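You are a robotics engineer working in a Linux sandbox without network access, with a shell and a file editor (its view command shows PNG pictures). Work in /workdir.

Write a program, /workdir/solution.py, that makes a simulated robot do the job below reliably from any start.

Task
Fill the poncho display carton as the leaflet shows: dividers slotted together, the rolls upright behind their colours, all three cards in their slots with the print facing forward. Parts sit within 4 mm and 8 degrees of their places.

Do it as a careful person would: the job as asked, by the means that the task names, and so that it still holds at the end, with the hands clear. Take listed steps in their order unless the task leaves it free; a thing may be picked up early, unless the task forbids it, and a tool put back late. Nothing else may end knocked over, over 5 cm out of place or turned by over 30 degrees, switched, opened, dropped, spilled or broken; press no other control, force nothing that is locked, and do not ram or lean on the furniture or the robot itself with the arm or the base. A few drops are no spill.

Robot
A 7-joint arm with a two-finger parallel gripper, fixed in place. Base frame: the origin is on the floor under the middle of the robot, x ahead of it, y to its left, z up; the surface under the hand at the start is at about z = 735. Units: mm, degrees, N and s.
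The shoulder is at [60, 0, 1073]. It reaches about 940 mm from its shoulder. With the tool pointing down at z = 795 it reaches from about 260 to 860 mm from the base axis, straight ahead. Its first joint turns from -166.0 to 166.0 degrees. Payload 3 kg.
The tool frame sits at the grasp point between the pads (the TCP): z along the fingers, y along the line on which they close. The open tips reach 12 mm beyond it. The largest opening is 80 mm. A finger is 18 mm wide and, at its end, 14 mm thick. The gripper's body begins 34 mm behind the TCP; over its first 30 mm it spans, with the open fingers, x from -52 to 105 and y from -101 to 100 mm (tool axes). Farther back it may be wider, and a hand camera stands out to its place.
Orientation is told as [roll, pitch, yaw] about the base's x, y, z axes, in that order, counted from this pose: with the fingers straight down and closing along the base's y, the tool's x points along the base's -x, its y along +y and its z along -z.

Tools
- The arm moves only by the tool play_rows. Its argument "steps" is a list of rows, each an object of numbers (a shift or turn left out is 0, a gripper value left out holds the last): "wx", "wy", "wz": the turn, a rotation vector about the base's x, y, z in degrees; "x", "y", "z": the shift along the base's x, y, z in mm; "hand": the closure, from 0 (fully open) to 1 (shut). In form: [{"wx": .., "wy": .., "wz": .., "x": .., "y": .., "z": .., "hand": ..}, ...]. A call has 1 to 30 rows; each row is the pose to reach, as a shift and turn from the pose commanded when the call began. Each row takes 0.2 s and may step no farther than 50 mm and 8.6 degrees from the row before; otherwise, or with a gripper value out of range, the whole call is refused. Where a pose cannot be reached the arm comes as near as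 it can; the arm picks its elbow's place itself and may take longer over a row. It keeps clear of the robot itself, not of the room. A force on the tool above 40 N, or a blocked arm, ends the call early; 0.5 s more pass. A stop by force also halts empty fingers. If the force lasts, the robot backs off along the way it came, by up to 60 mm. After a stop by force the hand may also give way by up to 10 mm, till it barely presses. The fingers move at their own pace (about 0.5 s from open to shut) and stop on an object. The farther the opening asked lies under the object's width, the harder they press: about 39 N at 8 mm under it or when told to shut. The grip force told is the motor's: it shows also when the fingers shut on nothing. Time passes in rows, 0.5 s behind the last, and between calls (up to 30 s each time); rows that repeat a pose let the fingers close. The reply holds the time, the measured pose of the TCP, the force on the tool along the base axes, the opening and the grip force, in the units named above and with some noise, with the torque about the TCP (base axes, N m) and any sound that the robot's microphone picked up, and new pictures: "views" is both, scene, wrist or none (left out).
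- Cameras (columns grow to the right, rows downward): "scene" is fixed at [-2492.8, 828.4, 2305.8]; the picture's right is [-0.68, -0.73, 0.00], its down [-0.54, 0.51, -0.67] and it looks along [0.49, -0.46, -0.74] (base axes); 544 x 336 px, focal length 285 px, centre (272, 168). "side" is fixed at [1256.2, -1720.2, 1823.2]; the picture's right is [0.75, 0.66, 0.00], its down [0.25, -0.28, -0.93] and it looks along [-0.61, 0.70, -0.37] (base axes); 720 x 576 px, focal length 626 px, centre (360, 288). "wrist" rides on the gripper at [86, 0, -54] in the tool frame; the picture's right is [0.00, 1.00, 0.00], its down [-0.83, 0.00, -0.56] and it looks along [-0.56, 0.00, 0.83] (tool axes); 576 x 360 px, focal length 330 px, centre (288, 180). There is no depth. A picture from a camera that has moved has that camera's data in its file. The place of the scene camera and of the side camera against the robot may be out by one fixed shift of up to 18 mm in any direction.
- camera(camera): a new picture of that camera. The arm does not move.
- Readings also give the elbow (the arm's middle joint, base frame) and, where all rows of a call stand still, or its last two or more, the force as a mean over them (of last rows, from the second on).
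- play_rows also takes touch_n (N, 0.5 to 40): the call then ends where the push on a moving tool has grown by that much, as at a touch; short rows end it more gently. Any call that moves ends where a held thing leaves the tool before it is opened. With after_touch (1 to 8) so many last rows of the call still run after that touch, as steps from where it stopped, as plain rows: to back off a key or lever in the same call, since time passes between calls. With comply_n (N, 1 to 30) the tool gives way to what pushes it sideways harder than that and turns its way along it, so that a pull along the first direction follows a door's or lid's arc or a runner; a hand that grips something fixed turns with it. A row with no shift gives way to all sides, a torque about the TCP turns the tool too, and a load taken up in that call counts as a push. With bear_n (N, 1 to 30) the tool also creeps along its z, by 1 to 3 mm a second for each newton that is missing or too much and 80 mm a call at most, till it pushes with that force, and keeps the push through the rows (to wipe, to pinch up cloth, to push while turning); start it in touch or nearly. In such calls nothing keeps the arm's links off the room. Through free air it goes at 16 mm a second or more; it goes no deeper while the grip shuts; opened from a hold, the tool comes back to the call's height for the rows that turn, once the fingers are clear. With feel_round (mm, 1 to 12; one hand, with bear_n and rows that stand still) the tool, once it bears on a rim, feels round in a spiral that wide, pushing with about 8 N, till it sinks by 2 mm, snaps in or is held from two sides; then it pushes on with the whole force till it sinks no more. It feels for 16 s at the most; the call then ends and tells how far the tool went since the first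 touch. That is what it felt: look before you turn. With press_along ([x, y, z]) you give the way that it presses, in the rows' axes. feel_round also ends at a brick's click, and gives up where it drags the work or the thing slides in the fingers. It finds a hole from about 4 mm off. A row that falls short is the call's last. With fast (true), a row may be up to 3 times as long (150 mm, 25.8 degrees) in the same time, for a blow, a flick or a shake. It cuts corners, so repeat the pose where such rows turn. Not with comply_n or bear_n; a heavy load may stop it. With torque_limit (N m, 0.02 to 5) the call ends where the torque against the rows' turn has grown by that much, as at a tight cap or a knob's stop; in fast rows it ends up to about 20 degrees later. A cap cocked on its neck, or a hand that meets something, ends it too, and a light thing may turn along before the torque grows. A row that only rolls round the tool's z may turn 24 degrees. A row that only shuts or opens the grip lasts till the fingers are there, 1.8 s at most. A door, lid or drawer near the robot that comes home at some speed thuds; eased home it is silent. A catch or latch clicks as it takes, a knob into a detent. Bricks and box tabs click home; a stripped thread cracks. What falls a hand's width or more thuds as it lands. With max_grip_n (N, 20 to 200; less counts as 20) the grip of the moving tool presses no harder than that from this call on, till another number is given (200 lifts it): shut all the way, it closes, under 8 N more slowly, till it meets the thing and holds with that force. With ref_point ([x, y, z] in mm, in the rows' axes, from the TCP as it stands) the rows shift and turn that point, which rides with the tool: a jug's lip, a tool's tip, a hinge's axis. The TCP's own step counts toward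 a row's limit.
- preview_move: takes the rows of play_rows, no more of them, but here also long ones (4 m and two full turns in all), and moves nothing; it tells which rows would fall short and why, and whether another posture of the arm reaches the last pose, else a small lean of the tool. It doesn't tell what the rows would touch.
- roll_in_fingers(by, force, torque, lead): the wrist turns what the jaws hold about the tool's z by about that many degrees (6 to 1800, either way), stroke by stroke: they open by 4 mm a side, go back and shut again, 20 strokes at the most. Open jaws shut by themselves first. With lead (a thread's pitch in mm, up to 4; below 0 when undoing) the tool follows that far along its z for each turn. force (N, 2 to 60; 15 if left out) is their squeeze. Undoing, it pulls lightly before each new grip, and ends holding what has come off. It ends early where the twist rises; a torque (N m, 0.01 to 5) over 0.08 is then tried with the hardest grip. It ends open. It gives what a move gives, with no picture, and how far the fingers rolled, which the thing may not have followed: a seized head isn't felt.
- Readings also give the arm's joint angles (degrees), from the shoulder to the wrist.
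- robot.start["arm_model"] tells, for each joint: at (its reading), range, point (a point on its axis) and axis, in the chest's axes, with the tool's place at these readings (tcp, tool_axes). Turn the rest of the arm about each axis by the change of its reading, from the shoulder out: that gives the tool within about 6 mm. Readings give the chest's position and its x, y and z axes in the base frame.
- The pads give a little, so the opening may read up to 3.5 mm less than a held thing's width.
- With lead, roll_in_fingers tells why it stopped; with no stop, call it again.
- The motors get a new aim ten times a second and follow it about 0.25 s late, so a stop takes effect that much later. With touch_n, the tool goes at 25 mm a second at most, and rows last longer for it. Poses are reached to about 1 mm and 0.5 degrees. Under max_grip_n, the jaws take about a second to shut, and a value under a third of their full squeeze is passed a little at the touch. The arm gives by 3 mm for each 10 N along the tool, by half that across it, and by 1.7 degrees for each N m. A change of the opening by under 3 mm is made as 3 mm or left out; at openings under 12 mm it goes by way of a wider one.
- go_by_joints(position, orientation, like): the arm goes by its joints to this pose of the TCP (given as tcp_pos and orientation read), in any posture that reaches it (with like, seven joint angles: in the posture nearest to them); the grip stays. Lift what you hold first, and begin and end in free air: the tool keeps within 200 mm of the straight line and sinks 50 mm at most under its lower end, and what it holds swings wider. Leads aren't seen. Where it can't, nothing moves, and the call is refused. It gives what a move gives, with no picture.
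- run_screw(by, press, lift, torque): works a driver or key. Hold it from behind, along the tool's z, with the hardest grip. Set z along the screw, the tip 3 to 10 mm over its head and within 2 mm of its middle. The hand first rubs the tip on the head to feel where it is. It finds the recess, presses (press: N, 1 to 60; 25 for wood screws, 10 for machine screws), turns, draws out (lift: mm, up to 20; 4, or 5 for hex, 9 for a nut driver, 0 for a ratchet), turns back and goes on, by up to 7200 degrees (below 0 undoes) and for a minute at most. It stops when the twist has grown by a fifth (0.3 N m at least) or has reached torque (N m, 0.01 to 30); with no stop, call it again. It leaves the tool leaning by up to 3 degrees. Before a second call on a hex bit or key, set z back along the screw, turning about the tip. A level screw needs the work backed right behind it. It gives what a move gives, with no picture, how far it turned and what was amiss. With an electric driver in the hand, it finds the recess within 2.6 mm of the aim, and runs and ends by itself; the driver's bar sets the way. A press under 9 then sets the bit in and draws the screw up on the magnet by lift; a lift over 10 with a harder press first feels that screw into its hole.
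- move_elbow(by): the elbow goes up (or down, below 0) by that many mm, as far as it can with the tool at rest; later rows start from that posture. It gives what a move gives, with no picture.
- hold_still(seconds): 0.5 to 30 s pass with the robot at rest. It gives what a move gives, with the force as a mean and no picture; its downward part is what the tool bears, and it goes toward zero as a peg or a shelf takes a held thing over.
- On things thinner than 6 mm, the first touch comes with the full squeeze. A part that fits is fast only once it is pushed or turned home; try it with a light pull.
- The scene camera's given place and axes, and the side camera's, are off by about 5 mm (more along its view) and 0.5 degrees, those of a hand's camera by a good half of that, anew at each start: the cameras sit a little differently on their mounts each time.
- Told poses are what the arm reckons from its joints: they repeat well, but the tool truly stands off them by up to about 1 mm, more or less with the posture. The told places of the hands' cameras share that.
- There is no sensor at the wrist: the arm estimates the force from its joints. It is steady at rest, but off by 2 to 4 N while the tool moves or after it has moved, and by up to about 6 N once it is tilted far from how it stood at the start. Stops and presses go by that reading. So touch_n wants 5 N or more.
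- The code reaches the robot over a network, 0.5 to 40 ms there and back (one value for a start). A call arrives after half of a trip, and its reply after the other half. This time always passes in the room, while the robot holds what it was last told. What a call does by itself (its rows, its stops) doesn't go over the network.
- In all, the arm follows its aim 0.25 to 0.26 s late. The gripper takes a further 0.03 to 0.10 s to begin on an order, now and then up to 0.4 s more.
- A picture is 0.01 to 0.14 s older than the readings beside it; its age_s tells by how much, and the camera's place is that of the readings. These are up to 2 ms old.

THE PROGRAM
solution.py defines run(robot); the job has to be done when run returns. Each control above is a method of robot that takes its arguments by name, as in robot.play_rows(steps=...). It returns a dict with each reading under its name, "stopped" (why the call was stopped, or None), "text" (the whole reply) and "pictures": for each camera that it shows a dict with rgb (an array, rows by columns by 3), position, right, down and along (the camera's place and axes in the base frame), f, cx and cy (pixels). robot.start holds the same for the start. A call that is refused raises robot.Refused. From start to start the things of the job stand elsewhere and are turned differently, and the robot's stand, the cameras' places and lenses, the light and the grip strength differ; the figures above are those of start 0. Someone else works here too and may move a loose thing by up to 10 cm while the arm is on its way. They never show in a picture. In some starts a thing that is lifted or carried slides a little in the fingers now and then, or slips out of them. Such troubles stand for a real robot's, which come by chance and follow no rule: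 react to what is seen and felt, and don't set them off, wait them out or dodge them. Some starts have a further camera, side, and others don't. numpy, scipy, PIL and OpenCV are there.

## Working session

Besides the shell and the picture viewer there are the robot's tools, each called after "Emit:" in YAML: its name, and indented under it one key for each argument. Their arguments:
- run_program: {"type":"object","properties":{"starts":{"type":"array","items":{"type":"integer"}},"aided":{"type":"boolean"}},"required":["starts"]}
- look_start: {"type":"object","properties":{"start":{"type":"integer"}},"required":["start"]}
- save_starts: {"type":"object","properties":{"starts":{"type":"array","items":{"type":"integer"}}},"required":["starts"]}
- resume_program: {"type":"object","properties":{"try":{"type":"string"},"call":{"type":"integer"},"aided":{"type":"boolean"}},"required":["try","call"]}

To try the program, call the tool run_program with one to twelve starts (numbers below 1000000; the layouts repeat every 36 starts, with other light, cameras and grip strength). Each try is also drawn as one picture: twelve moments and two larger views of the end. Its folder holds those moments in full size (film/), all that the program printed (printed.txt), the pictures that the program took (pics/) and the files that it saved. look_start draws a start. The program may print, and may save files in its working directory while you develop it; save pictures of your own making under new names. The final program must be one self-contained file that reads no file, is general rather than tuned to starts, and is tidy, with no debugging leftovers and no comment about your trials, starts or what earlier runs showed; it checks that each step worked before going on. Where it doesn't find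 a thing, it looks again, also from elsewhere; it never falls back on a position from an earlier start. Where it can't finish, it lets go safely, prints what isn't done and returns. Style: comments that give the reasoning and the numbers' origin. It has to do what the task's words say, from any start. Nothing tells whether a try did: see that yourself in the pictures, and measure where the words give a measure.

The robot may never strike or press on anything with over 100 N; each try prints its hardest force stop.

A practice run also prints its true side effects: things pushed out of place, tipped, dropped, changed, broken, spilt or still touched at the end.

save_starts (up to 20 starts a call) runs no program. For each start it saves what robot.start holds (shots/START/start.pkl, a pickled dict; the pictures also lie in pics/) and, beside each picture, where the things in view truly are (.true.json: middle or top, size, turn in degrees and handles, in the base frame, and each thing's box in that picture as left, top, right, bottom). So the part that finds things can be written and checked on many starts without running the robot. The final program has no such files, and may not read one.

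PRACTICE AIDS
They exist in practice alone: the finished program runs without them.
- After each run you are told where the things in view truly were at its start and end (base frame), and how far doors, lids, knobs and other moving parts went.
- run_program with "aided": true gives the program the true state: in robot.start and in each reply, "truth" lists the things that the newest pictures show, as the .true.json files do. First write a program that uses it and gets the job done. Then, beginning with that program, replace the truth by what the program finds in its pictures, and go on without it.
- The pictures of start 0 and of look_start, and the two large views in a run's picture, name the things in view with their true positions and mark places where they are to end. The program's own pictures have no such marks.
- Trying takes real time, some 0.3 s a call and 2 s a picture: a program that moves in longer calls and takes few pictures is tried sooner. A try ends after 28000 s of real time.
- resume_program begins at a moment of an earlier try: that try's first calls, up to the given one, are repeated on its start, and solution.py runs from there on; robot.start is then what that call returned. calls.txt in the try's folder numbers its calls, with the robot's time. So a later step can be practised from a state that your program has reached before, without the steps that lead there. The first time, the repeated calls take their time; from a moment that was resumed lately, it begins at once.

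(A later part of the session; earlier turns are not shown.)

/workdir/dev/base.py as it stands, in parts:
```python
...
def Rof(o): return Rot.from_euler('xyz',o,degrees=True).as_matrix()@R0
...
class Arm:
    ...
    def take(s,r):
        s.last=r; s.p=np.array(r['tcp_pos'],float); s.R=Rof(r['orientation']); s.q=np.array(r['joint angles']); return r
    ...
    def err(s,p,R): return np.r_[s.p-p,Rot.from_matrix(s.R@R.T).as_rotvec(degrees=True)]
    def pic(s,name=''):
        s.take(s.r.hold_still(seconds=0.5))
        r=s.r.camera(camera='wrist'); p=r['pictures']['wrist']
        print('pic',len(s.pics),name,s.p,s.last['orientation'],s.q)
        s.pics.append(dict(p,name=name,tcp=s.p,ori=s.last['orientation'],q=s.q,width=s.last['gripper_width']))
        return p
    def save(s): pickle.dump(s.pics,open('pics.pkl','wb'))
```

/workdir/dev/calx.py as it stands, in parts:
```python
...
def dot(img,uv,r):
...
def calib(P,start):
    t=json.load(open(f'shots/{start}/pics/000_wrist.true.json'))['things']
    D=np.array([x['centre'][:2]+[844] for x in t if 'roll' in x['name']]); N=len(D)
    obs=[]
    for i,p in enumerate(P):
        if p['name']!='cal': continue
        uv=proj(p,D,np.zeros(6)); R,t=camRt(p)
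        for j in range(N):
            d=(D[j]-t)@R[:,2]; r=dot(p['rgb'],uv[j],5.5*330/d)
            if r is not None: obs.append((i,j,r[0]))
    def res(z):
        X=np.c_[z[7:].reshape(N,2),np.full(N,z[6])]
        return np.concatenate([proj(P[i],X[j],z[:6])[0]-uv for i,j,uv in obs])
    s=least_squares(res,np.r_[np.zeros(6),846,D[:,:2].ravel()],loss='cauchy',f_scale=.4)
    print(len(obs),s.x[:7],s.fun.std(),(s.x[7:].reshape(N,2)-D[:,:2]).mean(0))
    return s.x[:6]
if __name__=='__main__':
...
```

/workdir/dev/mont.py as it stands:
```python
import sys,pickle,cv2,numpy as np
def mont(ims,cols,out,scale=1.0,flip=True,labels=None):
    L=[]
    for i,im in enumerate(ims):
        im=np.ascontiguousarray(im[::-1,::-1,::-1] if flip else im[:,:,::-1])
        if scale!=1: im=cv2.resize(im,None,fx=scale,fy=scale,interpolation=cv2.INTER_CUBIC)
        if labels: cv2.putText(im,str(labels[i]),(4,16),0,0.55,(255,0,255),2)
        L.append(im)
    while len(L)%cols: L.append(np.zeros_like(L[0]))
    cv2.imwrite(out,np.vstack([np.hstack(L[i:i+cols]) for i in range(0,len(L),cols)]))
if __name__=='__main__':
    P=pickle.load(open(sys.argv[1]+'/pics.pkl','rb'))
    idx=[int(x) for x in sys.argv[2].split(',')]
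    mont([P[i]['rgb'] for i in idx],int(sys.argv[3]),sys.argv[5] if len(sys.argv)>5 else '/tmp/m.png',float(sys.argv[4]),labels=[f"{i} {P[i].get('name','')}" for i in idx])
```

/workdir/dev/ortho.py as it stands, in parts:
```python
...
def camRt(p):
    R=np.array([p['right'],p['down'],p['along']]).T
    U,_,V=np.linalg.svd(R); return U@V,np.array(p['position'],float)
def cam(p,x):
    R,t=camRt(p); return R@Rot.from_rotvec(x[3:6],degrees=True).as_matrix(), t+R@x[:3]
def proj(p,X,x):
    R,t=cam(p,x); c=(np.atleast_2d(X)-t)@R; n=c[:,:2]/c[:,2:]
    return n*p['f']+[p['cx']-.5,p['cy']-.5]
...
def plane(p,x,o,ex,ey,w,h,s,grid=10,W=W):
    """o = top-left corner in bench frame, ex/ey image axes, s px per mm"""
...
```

View /tmp/m1.png

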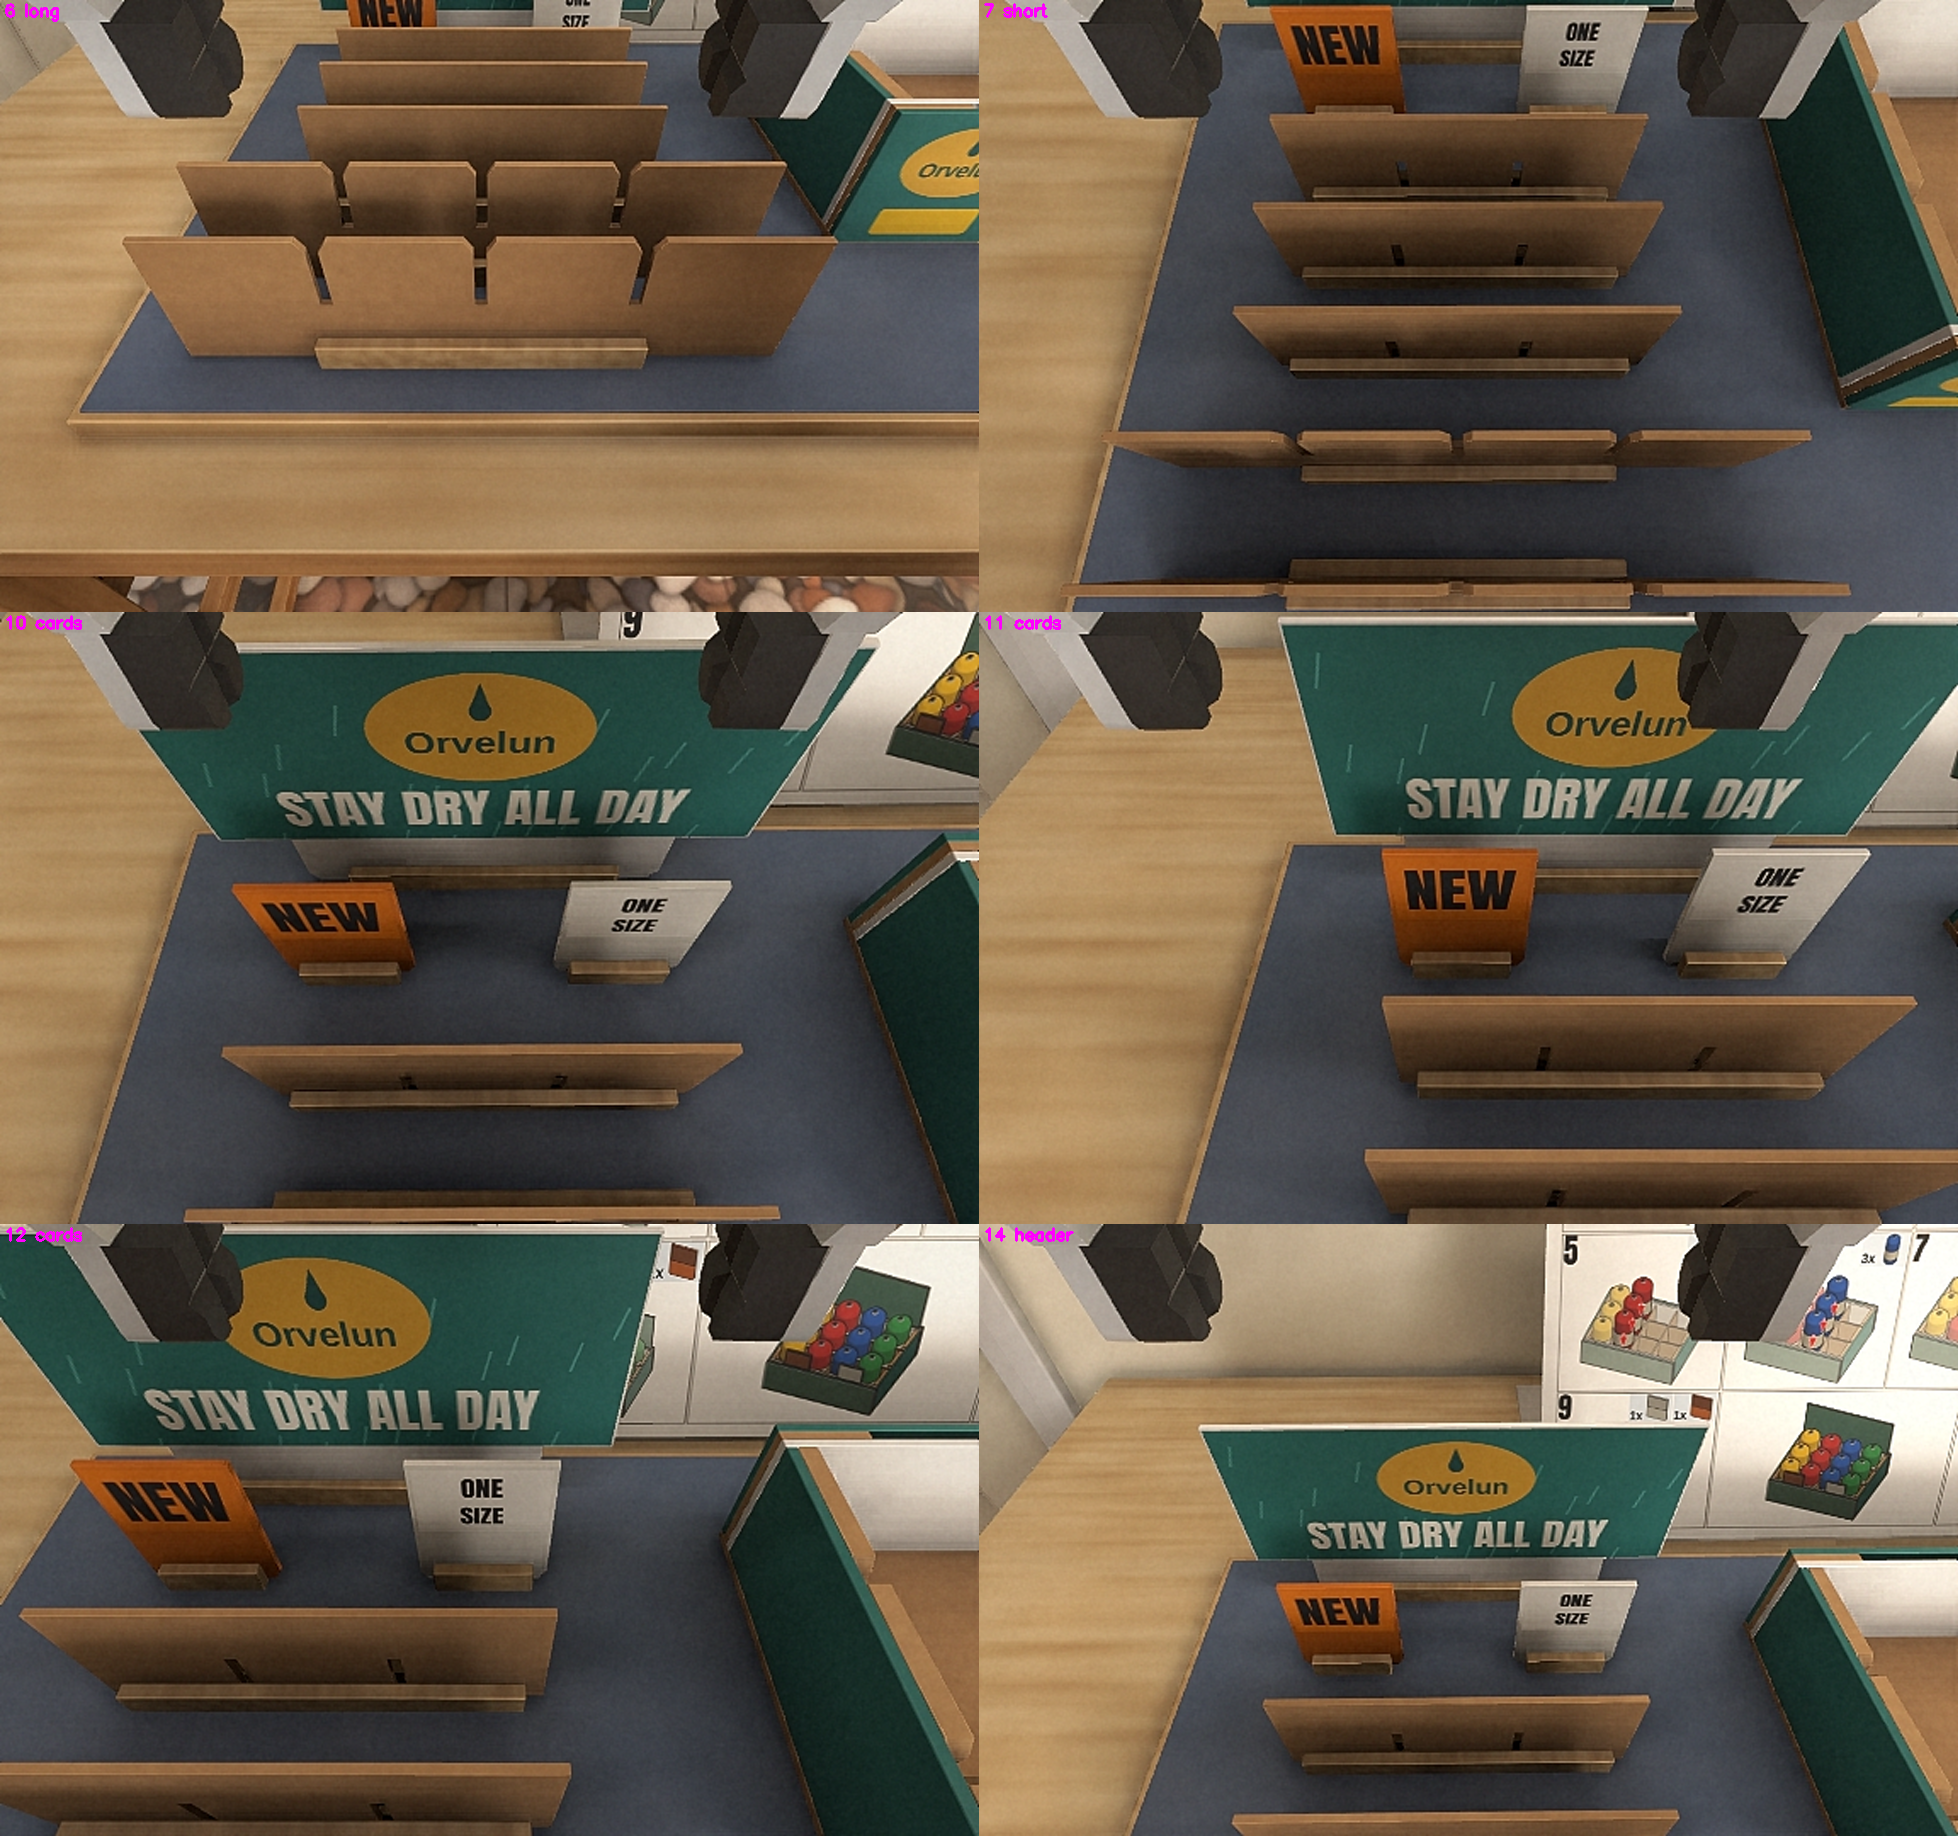

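View /tmp/m2.png

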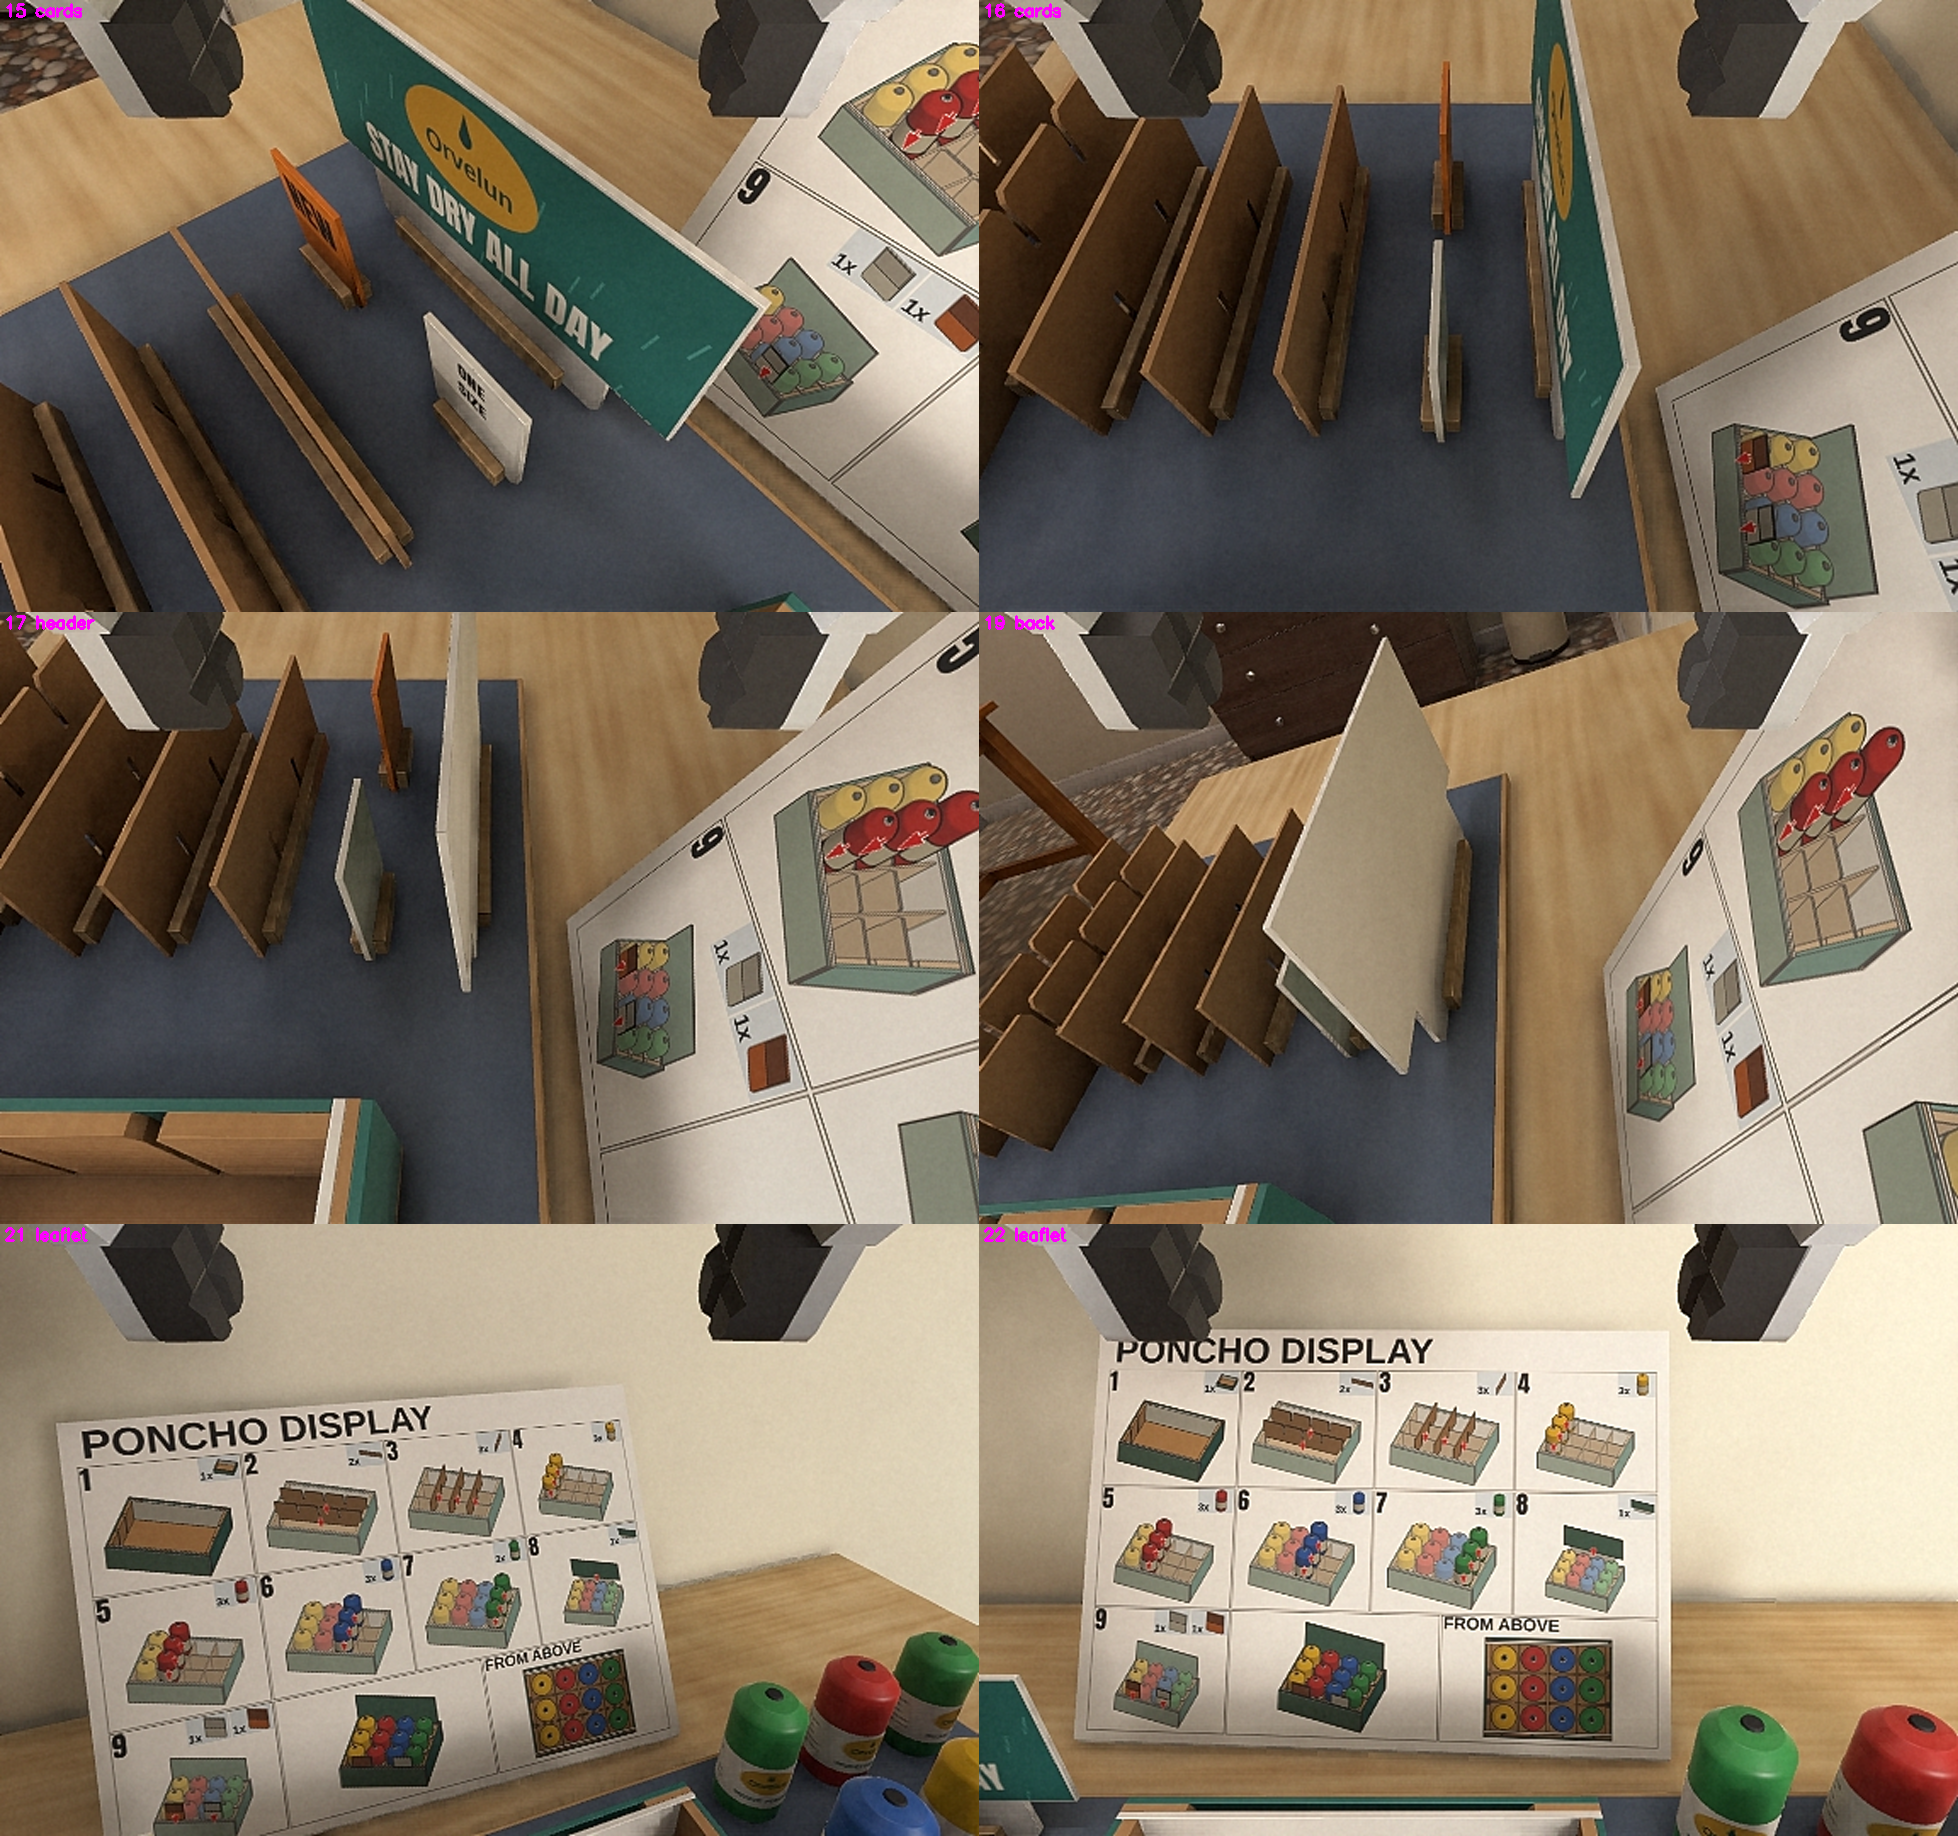

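```bash
cd /workdir; sed -i 's/    return s.x\[:6\]/    print(np.c_[s.x[7:].reshape(N,2)-D[:,:2],[sum(o[1]==j for o in obs) for j in range(N)]].T)\n    return s.x[:6]/' dev/calx.py; python3 dev/calx.py runs/006_start18;  python3 dev/mont.py runs/006_start18 0,1,2,3,4,5 3 1 /tmp/m1.png; head -14 runs/006_start18/printed.txt
```

```text
52 [ -3.2   -0.62  -2.3    0.31  -0.05   0.11 843.56] 0.12684204705903027 [2.39 3.47]
[[16.    2.05 -4.04  1.86  4.15 -1.9   4.04 -2.15  0.19  6.2  -0.06]
 [54.   -0.61 -2.29 -4.96  1.32 -0.39 -2.65 -4.36  1.51 -0.98 -2.42]
 [ 0.    6.    6.    3.    6.    6.    4.    6.    6.    3.    6.  ]]
  e [-0.17 -0.55  0.2  -0.14  0.14 -0.1 ]
  e [ 0.52 -0.02 -0.2   0.07 -0.07 -0.1 ]
pic 0 cal [ 523.9  139.1 1032.5] [-0.1, -0.1, 44.9] [ 71.3 -13.8 -53.  133.8 -13.4  55.1 -18. ]
  e [-0.23  1.34  0.01  0.46  0.03  0.1 ]
pic 1 cal [ 596.7  213.1 1045.9] [0.3, 29.7, 45.2] [ 63.8  33.9 -50.5  86.   10.4  97.5 -33.6]
  e [ 0.12 -0.56 -0.1   0.21  0.07 -0.1 ]
pic 2 cal [ 523.9  246.4 1032.7] [0.1, 0.3, -45.0] [123.5  11.4 -97.8 125.8  13.9  56.5  62.8]
  e [-0.04  0.79 -0.9   0.08  0.21  0.24]
pic 3 cal [ 584.4  186.7 1046.9] [-0.1, 25.1, -44.9] [ 69.8  21.9 -64.5 106.2  38.3  84.9  38.2]
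  e [-0.13 -0.12  0.8   0.28 -0.14  0.1 ]
pic 4 cal [ 631.6  138.9 1033.4] [-0.2, -0.1, 134.8] [  51.6   11.4  -39.9  112.9    8.8   58.5 -127.2]
  e [-0.07 -0.07 -0.5  -0.13  0.13  0.32]
pic 5 cal [ 570.4  199.9 1047.2] [0.3, 24.7, 135.4] [ 63.6  -1.7 -36.3 126.6 -32.   51.5 -88.6]
  e [ 0.11 -0.11  0.2   0.    0.14 -0.3 ]
```

View /tmp/m1.png

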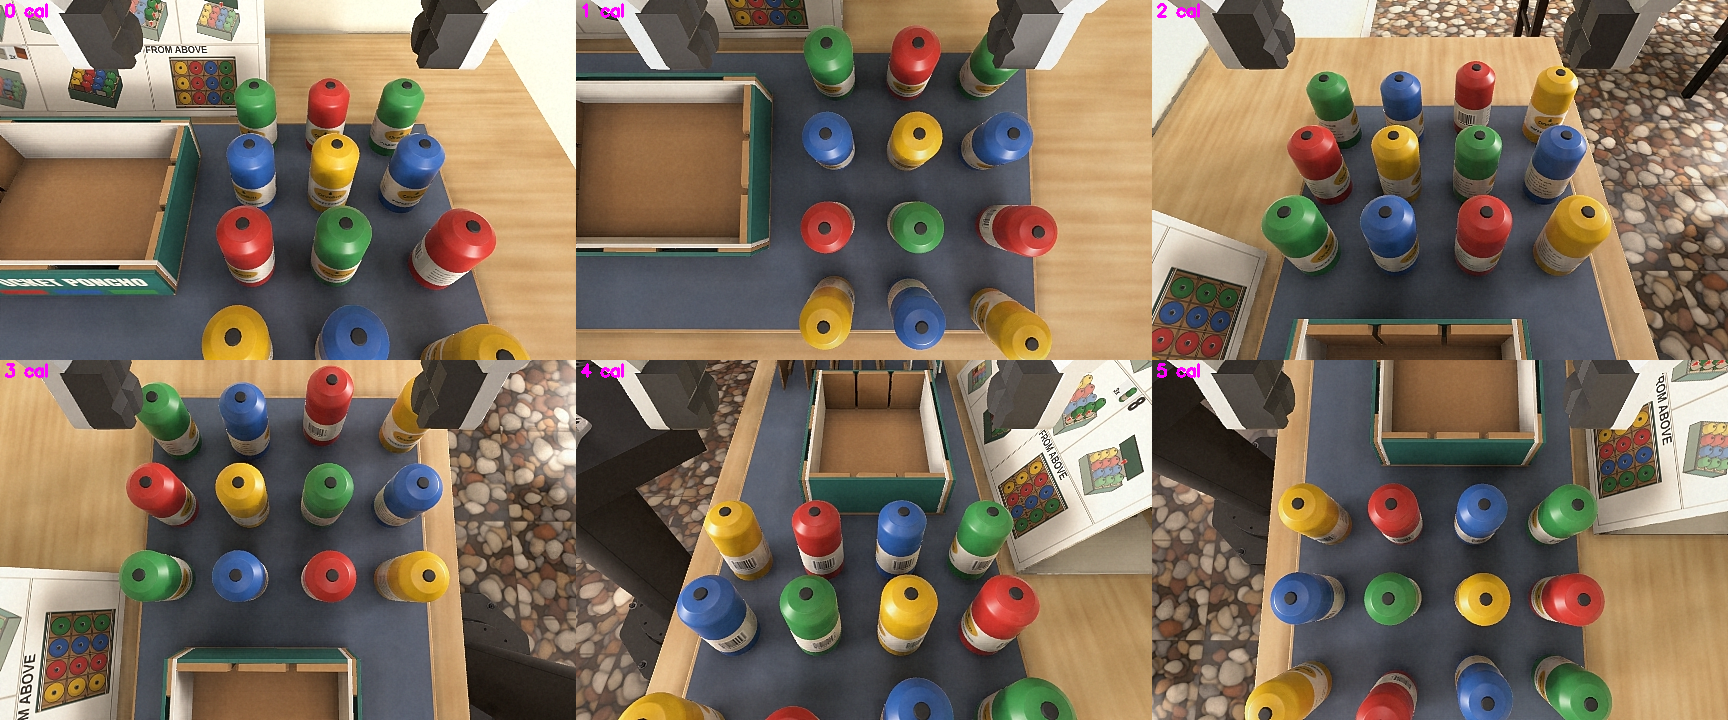

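```bash
cd /workdir; cat > /tmp/b.py <<'E'
import sys; sys.path.insert(0,'dev')
from calx import *
for run,start in (('runs/005_start0',0),('runs/006_start18',18)):
    P=pickle.load(open(run+'/pics.pkl','rb'))
    t=json.load(open(f'shots/{start}/pics/000_wrist.true.json'))['things']
    D=np.array([x['centre'][:2]+[844] for x in t if 'roll' in x['name']]); N=len(D)
    obs=[]
    for i,p in enumerate(P):
        if p['name']!='cal': continue
        uv=proj(p,D,np.zeros(6)); R,t=camRt(p)
        for j in range(N):
            d=(D[j]-t)@R[:,2]; r=dot(p['rgb'],uv[j],5.5*330/d)
            if r is not None: obs.append((i,j,r[0]))
    for ff in (0,1):
        def res(z):
            X=D+z[6:9]
            return np.concatenate([(proj(P[i],X[j],z[:6])[0]-[287.5,179.5])*(1+z[9]*ff)+[287.5,179.5]-uv for i,j,uv in obs]+[[z[9]*1e-3]])
        s=least_squares(res,np.zeros(10),loss='cauchy',f_scale=.5); print(s.x[:9],s.x[9]*100,s.fun.std())
        if ff==0: np.save(run+'/cal.npy',s.x[:6])
E
python3 /tmp/b.py
```

```text
[-2.13  2.77  2.21  0.12  0.19  0.12 -0.75 -0.93 -1.17] 0.0 0.24773117615893597
[-2.13  2.75  2.08  0.12  0.19  0.12 -0.75 -0.93 -1.19] 0.05108681611085504 0.24760399434458127
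[-3.16 -0.39  7.4   0.36 -0.03  0.01 -0.16 -0.23 -0.39] 0.0 0.15212265602854438
[-3.15 -0.27  8.06  0.38 -0.03  0.01 -0.16 -0.23 -0.35] -0.25628707753436186 0.15126952966122978
```

```bash
cd /workdir; cat > /tmp/b.py <<'E'
import sys; sys.path.insert(0,'dev')
from ortho import *
P=pickle.load(open('runs/006_start18/pics.pkl','rb')); x=np.load('runs/006_start18/cal.npy')
def back(p,uv):
    R,t=cam(p,x); d=R@np.r_[(np.array(uv)-[287.5,179.5])/p['f'],1]; return t,d/np.linalg.norm(d)
off={6:(0,0),7:(979,0),10:(0,612),11:(979,612),12:(0,1224),14:(979,1224),15:(0,0),16:(979,0),17:(0,612),19:(979,612),21:(0,1224),22:(979,1224)}
def tri(L):
    A=0;b=0
    for i,(a,c) in L:
        ox,oy=off[i]
        uv=(575-((a-ox+.5)/1.7-.5),359-((c-oy+.5)/1.7-.5))
        t,d=back(P[i],uv); M=np.eye(3)-np.outer(d,d); A=A+M;b=b+M@t
    return np.linalg.solve(A,b)@W
print('hdr top right',tri([(14,(1707,1427)),(15,(768,303)),(16,(1640,366)),(19,(1264,928))]))
print('hdr shoulder',tri([(14,(1661,1557)),(15,(670,439)),(16,(1575,497)),(19,(1402,1072))]))
print('white tr',tri([(10,(731,881)),(11,(1869,850)),(12,(560,1461)),(15,(530,421))]))
print('orange tl',tri([(10,(233,885)),(11,(1383,850)),(12,(72,1461)),(15,(274,150))]))
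print('leaf tl',tri([(21,(56,1423)),(22,(1101,1328))]),'tr',tri([(21,(622,1386)),(22,(1669,1331))]))
print('leaf bl',tri([(17,(568,920)),(22,(1075,1741)),(16,(1657,388))]),'br',tri([(21,(680,1732)),(22,(1671,1758))]))
a=plane(P[6],x,(408.4,345,810),(0,-1,0),(0,0,-1),240,70,6.5)
b=plane(P[12],x,(580.6,345,810),(0,-1,0),(0,0,-1),240,70,6.5)
cv2.imwrite('/tmp/m1.png',np.vstack([a,b]))
E
python3 /tmp/b.py
```

```text
hdr top right [675.67 115.84 867.2 ]
hdr shoulder [677.94 114.96 778.59]
white tr [633.42 144.12 811.93]
orange tl [633.36 305.76 811.4 ]
leaf tl [ 906.73  172.71 1000.33] tr [ 887.34 -245.82  998.71]
leaf bl [719.34 151.58 773.8 ] br [ 739.41 -240.3   739.83]
```

View /tmp/m1.png

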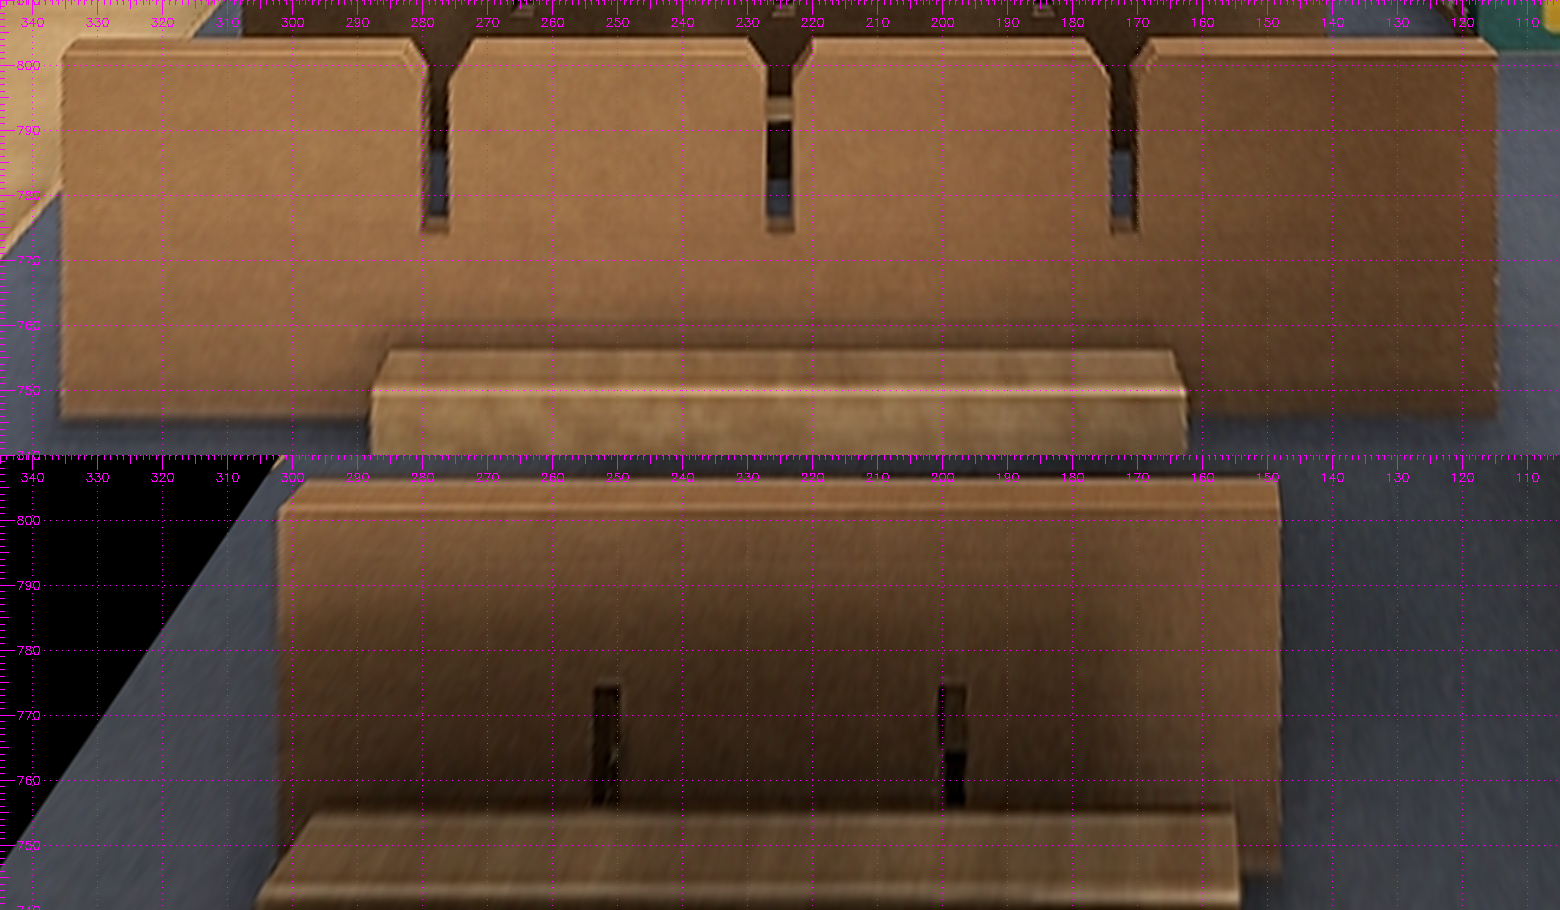

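```bash
cd /workdir; cat > /tmp/b.py <<'E'
import sys; sys.path.insert(0,'dev')
from ortho import *
P=pickle.load(open('runs/006_start18/pics.pkl','rb')); x=np.load('runs/006_start18/cal.npy')
a=plane(P[14],x,(676.5,345,875),(0,-1,0),(0,0,-1),240,135,6.5)
b=plane(P[11],x,(633.5,315,820),(0,-1,0),(0,0,-1),80,80,6.5)
c=plane(P[12],x,(633.5,205,820),(0,-1,0),(0,0,-1),80,80,6.5)
d=plane(P[15],x,(676.5,190,810),(0,-1,0),(0,0,-1),80,80,6.5)
cv2.imwrite('/tmp/m1.png',np.vstack([a,np.hstack([b,c,d])]))
a=plane(P[16],x,(645,315,812),(0,-1,0),(-1,0,0),190,20,8)
b=plane(P[13],x,(645,315,812),(0,-1,0),(-1,0,0),190,20,8)
c=plane(P[17],x,(688,300,868),(0,-1,0),(-1,0,0),190,20,8)
d=plane(P[13],x,(688,300,868),(0,-1,0),(-1,0,0),190,20,8)
e=plane(P[9],x,(592,315,802),(0,-1,0),(-1,0,0),190,20,8)
f=plane(P[8],x,(420,315,802),(0,-1,0),(-1,0,0),190,20,8)
cv2.imwrite('/tmp/m2.png',np.vstack([a,b,c,d,e,f]))
E
python3 /tmp/b.py
```

```text
(no output)
```

View /tmp/m1.png

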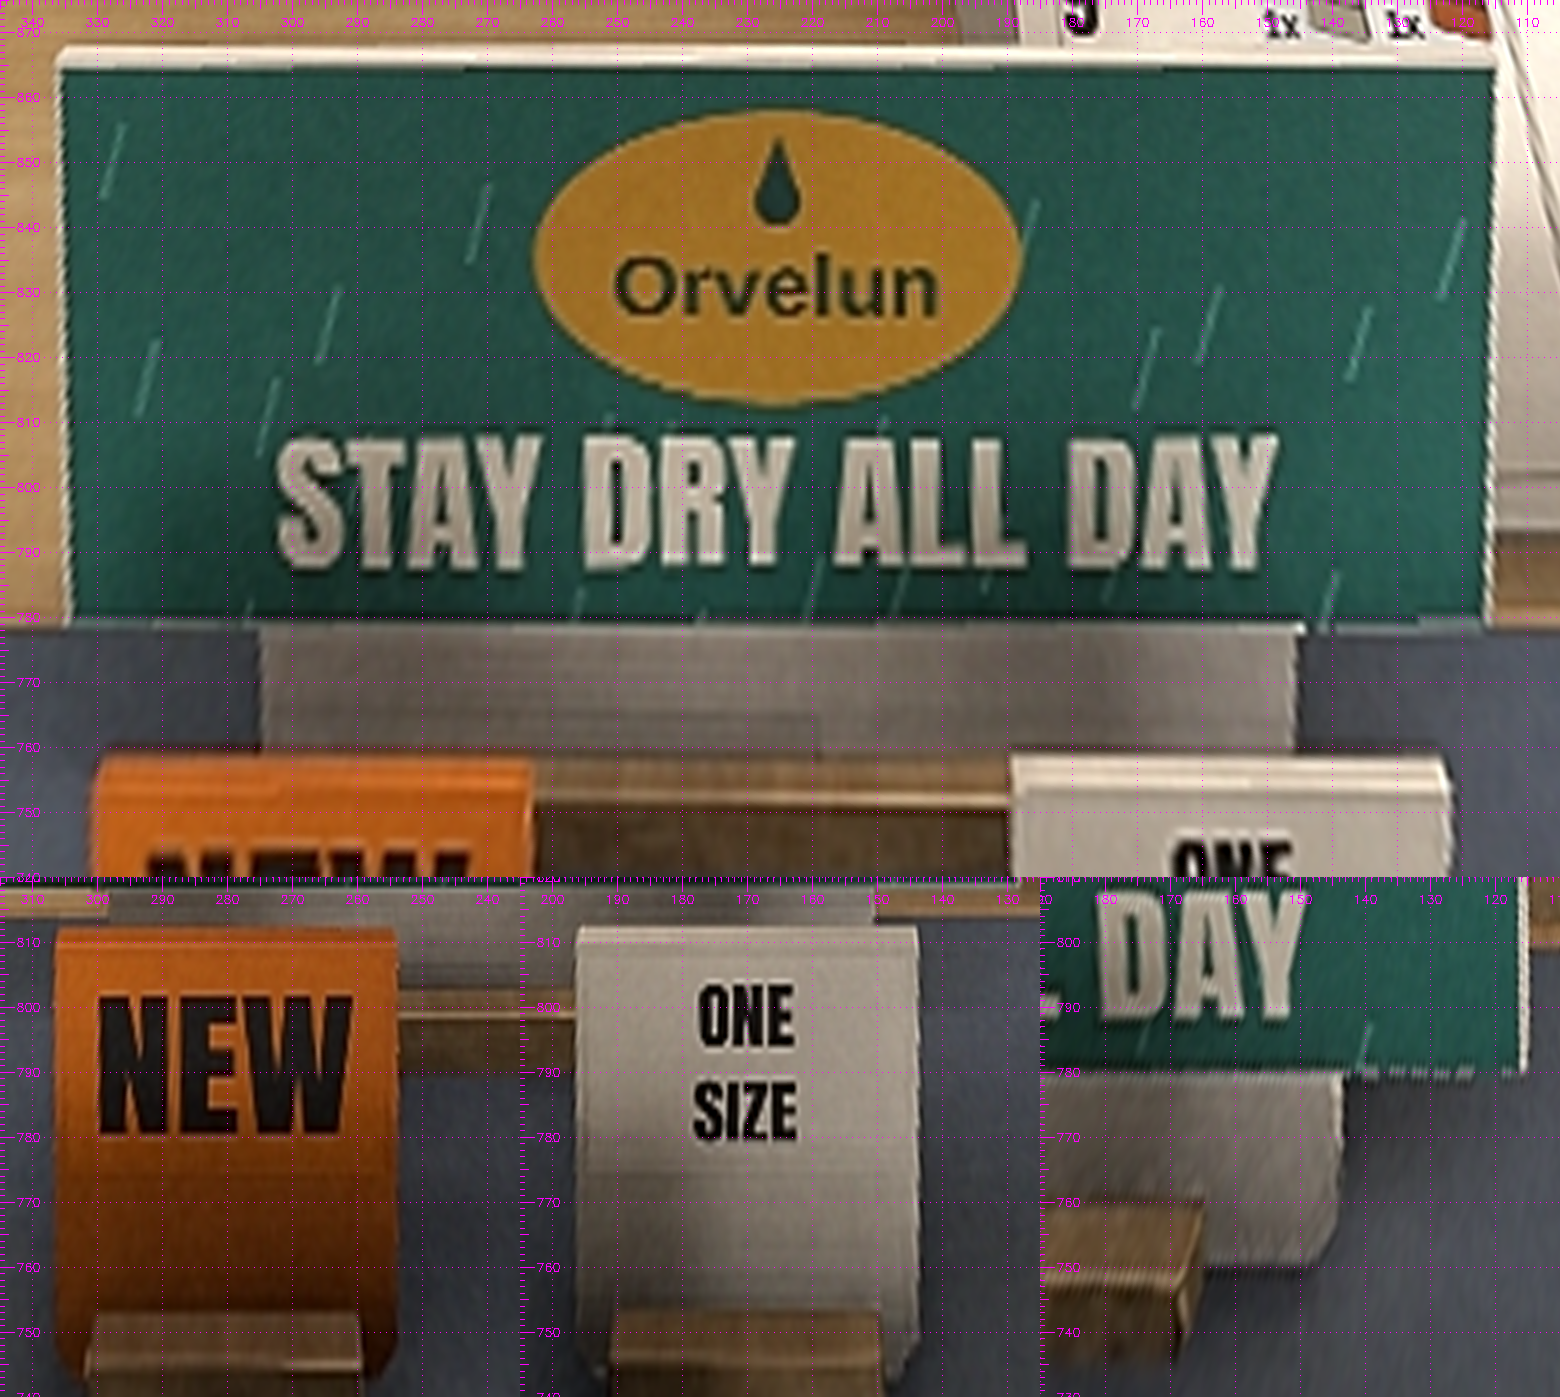

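View /tmp/m2.png

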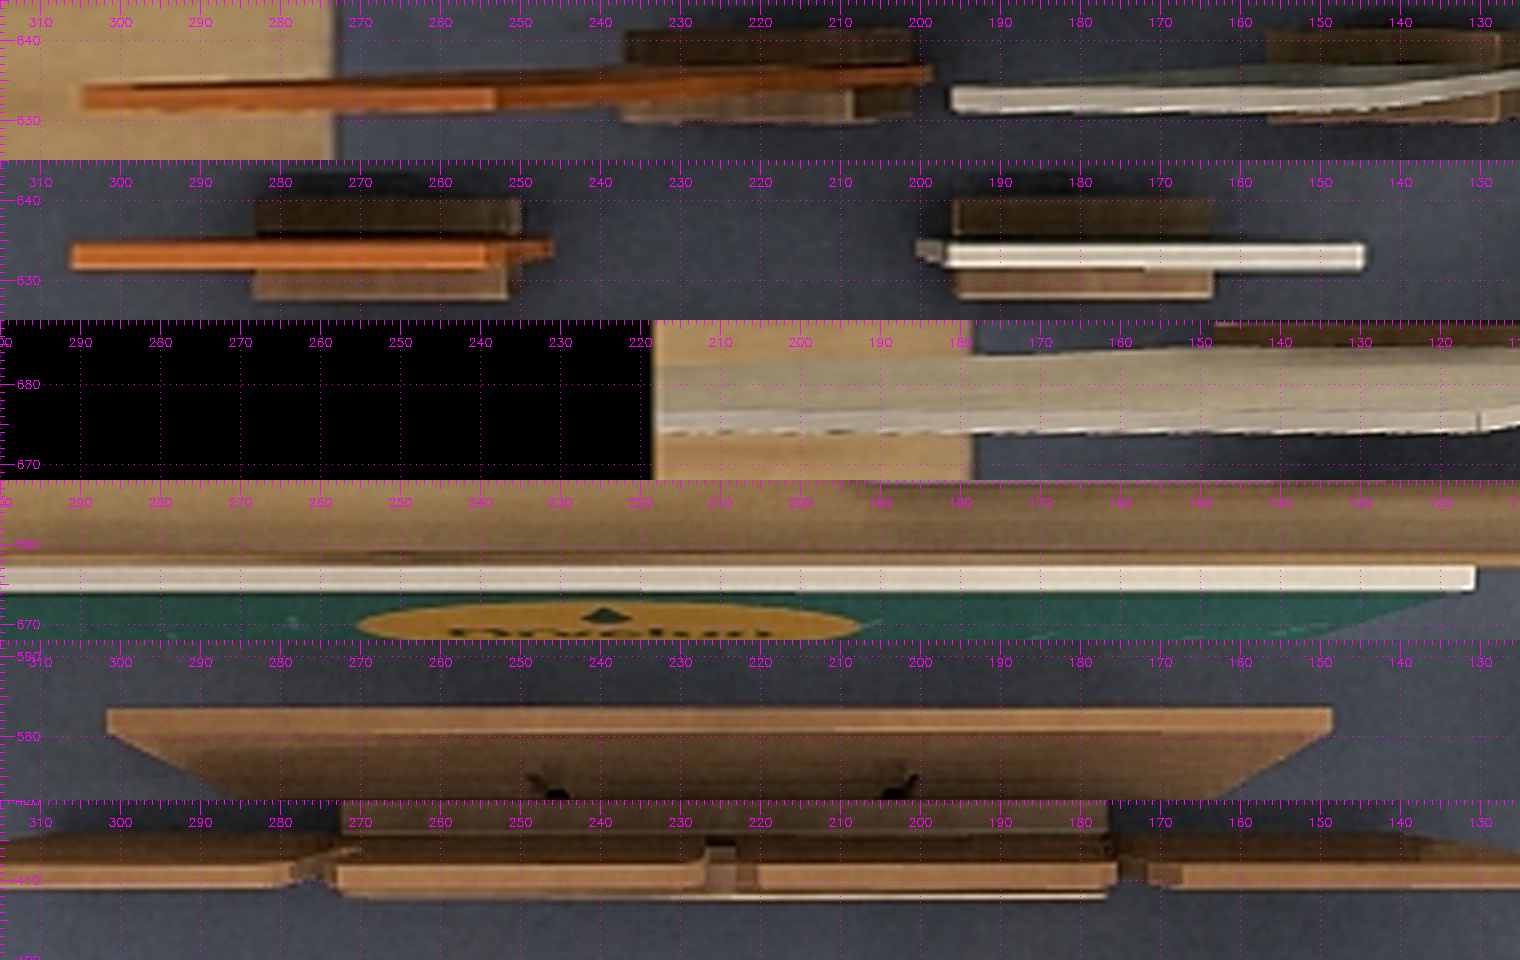

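```bash
cd /workdir; cat dev/base.py > solution.py; cat >> solution.py <<'E'
def run(robot):
    A=Arm(robot)
    W=Rot.from_euler('z',45,degrees=True).as_matrix()
    def rep(tag,p,R):
        e=A.err(p,R); l=A.last
        print(tag,'pos',A.p@W,'e',e[:3]@W,e[3:]@W,'F',np.array(l['contact_force'])@W,'T',np.array(l['torque'])@W,'w',l['gripper_width'],l['grip_force'],l['stopped'],l.get('sound'))
    def go(u,v,z,yaw=0,tilt=0,fine=0,tag='',**kw):
        p=W@[u,v,z]; R=W@Rot.from_euler('y',tilt,degrees=True).as_matrix()@Rof([0,0,yaw])
        A.go(p,R,**kw); rep(tag,p,R)
        for i in range(fine):
            e=A.err(p,R)
            if np.abs(e[:3]).max()<.3 and np.abs(e[3:]).max()<.25: break
            A.go(p,R); rep('   fine',p,R)
    go(450,190,1000,90,hand=0.75)
    print(robot.go_by_joints(position=list(W@[450,190,1000]),orientation=[0,0,135],like=[70,0,0,120,0,60,-65])['text'])
    A.take(robot.hold_still(seconds=.5))
    go(410,190,830,90,fine=2); A.pic('above')
    go(410,190,796,90,fine=2); A.pic('around')
    go(410,190,796,90,hand=1,max_grip_n=40,tag='shut'); A.pic('held')
    print(A.last['text'])
    for t in (2,4,6,8,0,-4,-6,0):
        go(410+46*np.sin(np.radians(t)),190,796,90,tilt=t,tag=f'lean{t}')
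    A.pic('held')
    go(410,190,900,90,step=20,tag='lift'); A.pic('lifted')
    go(565+26.5,-85,900,90,fine=3); A.pic('over')
    go(565+26.5,-85,865,90,fine=3); A.pic('over2')
    for z in (855,850,845,830,810,802,799,797):
        go(565+26.5,-85,z,90,tag='in',touch_n=8)
    A.pic('in')
    go(565+26.5,-85,799,90,hand=.85,tag='open'); A.pic('open')
    go(565+26.5,-85,900,90); A.pic('after')
    # rear short divider with the hand offset
    go(570,225,930,90,hand=.72)
    for du in (-8,-4,0):
        go(582+du,225,850,90,fine=2)
        for z in (835,825,815,805,797): 
            go(582+du,225,z,90,tag=f'short3 {du}',touch_n=5)
            if A.last['stopped']: break
        A.pic('short3')
        go(582+du,225,850,90)
    go(582,225,950,90); A.pic('end')
    A.save()
E
```

```text
(no output)
```

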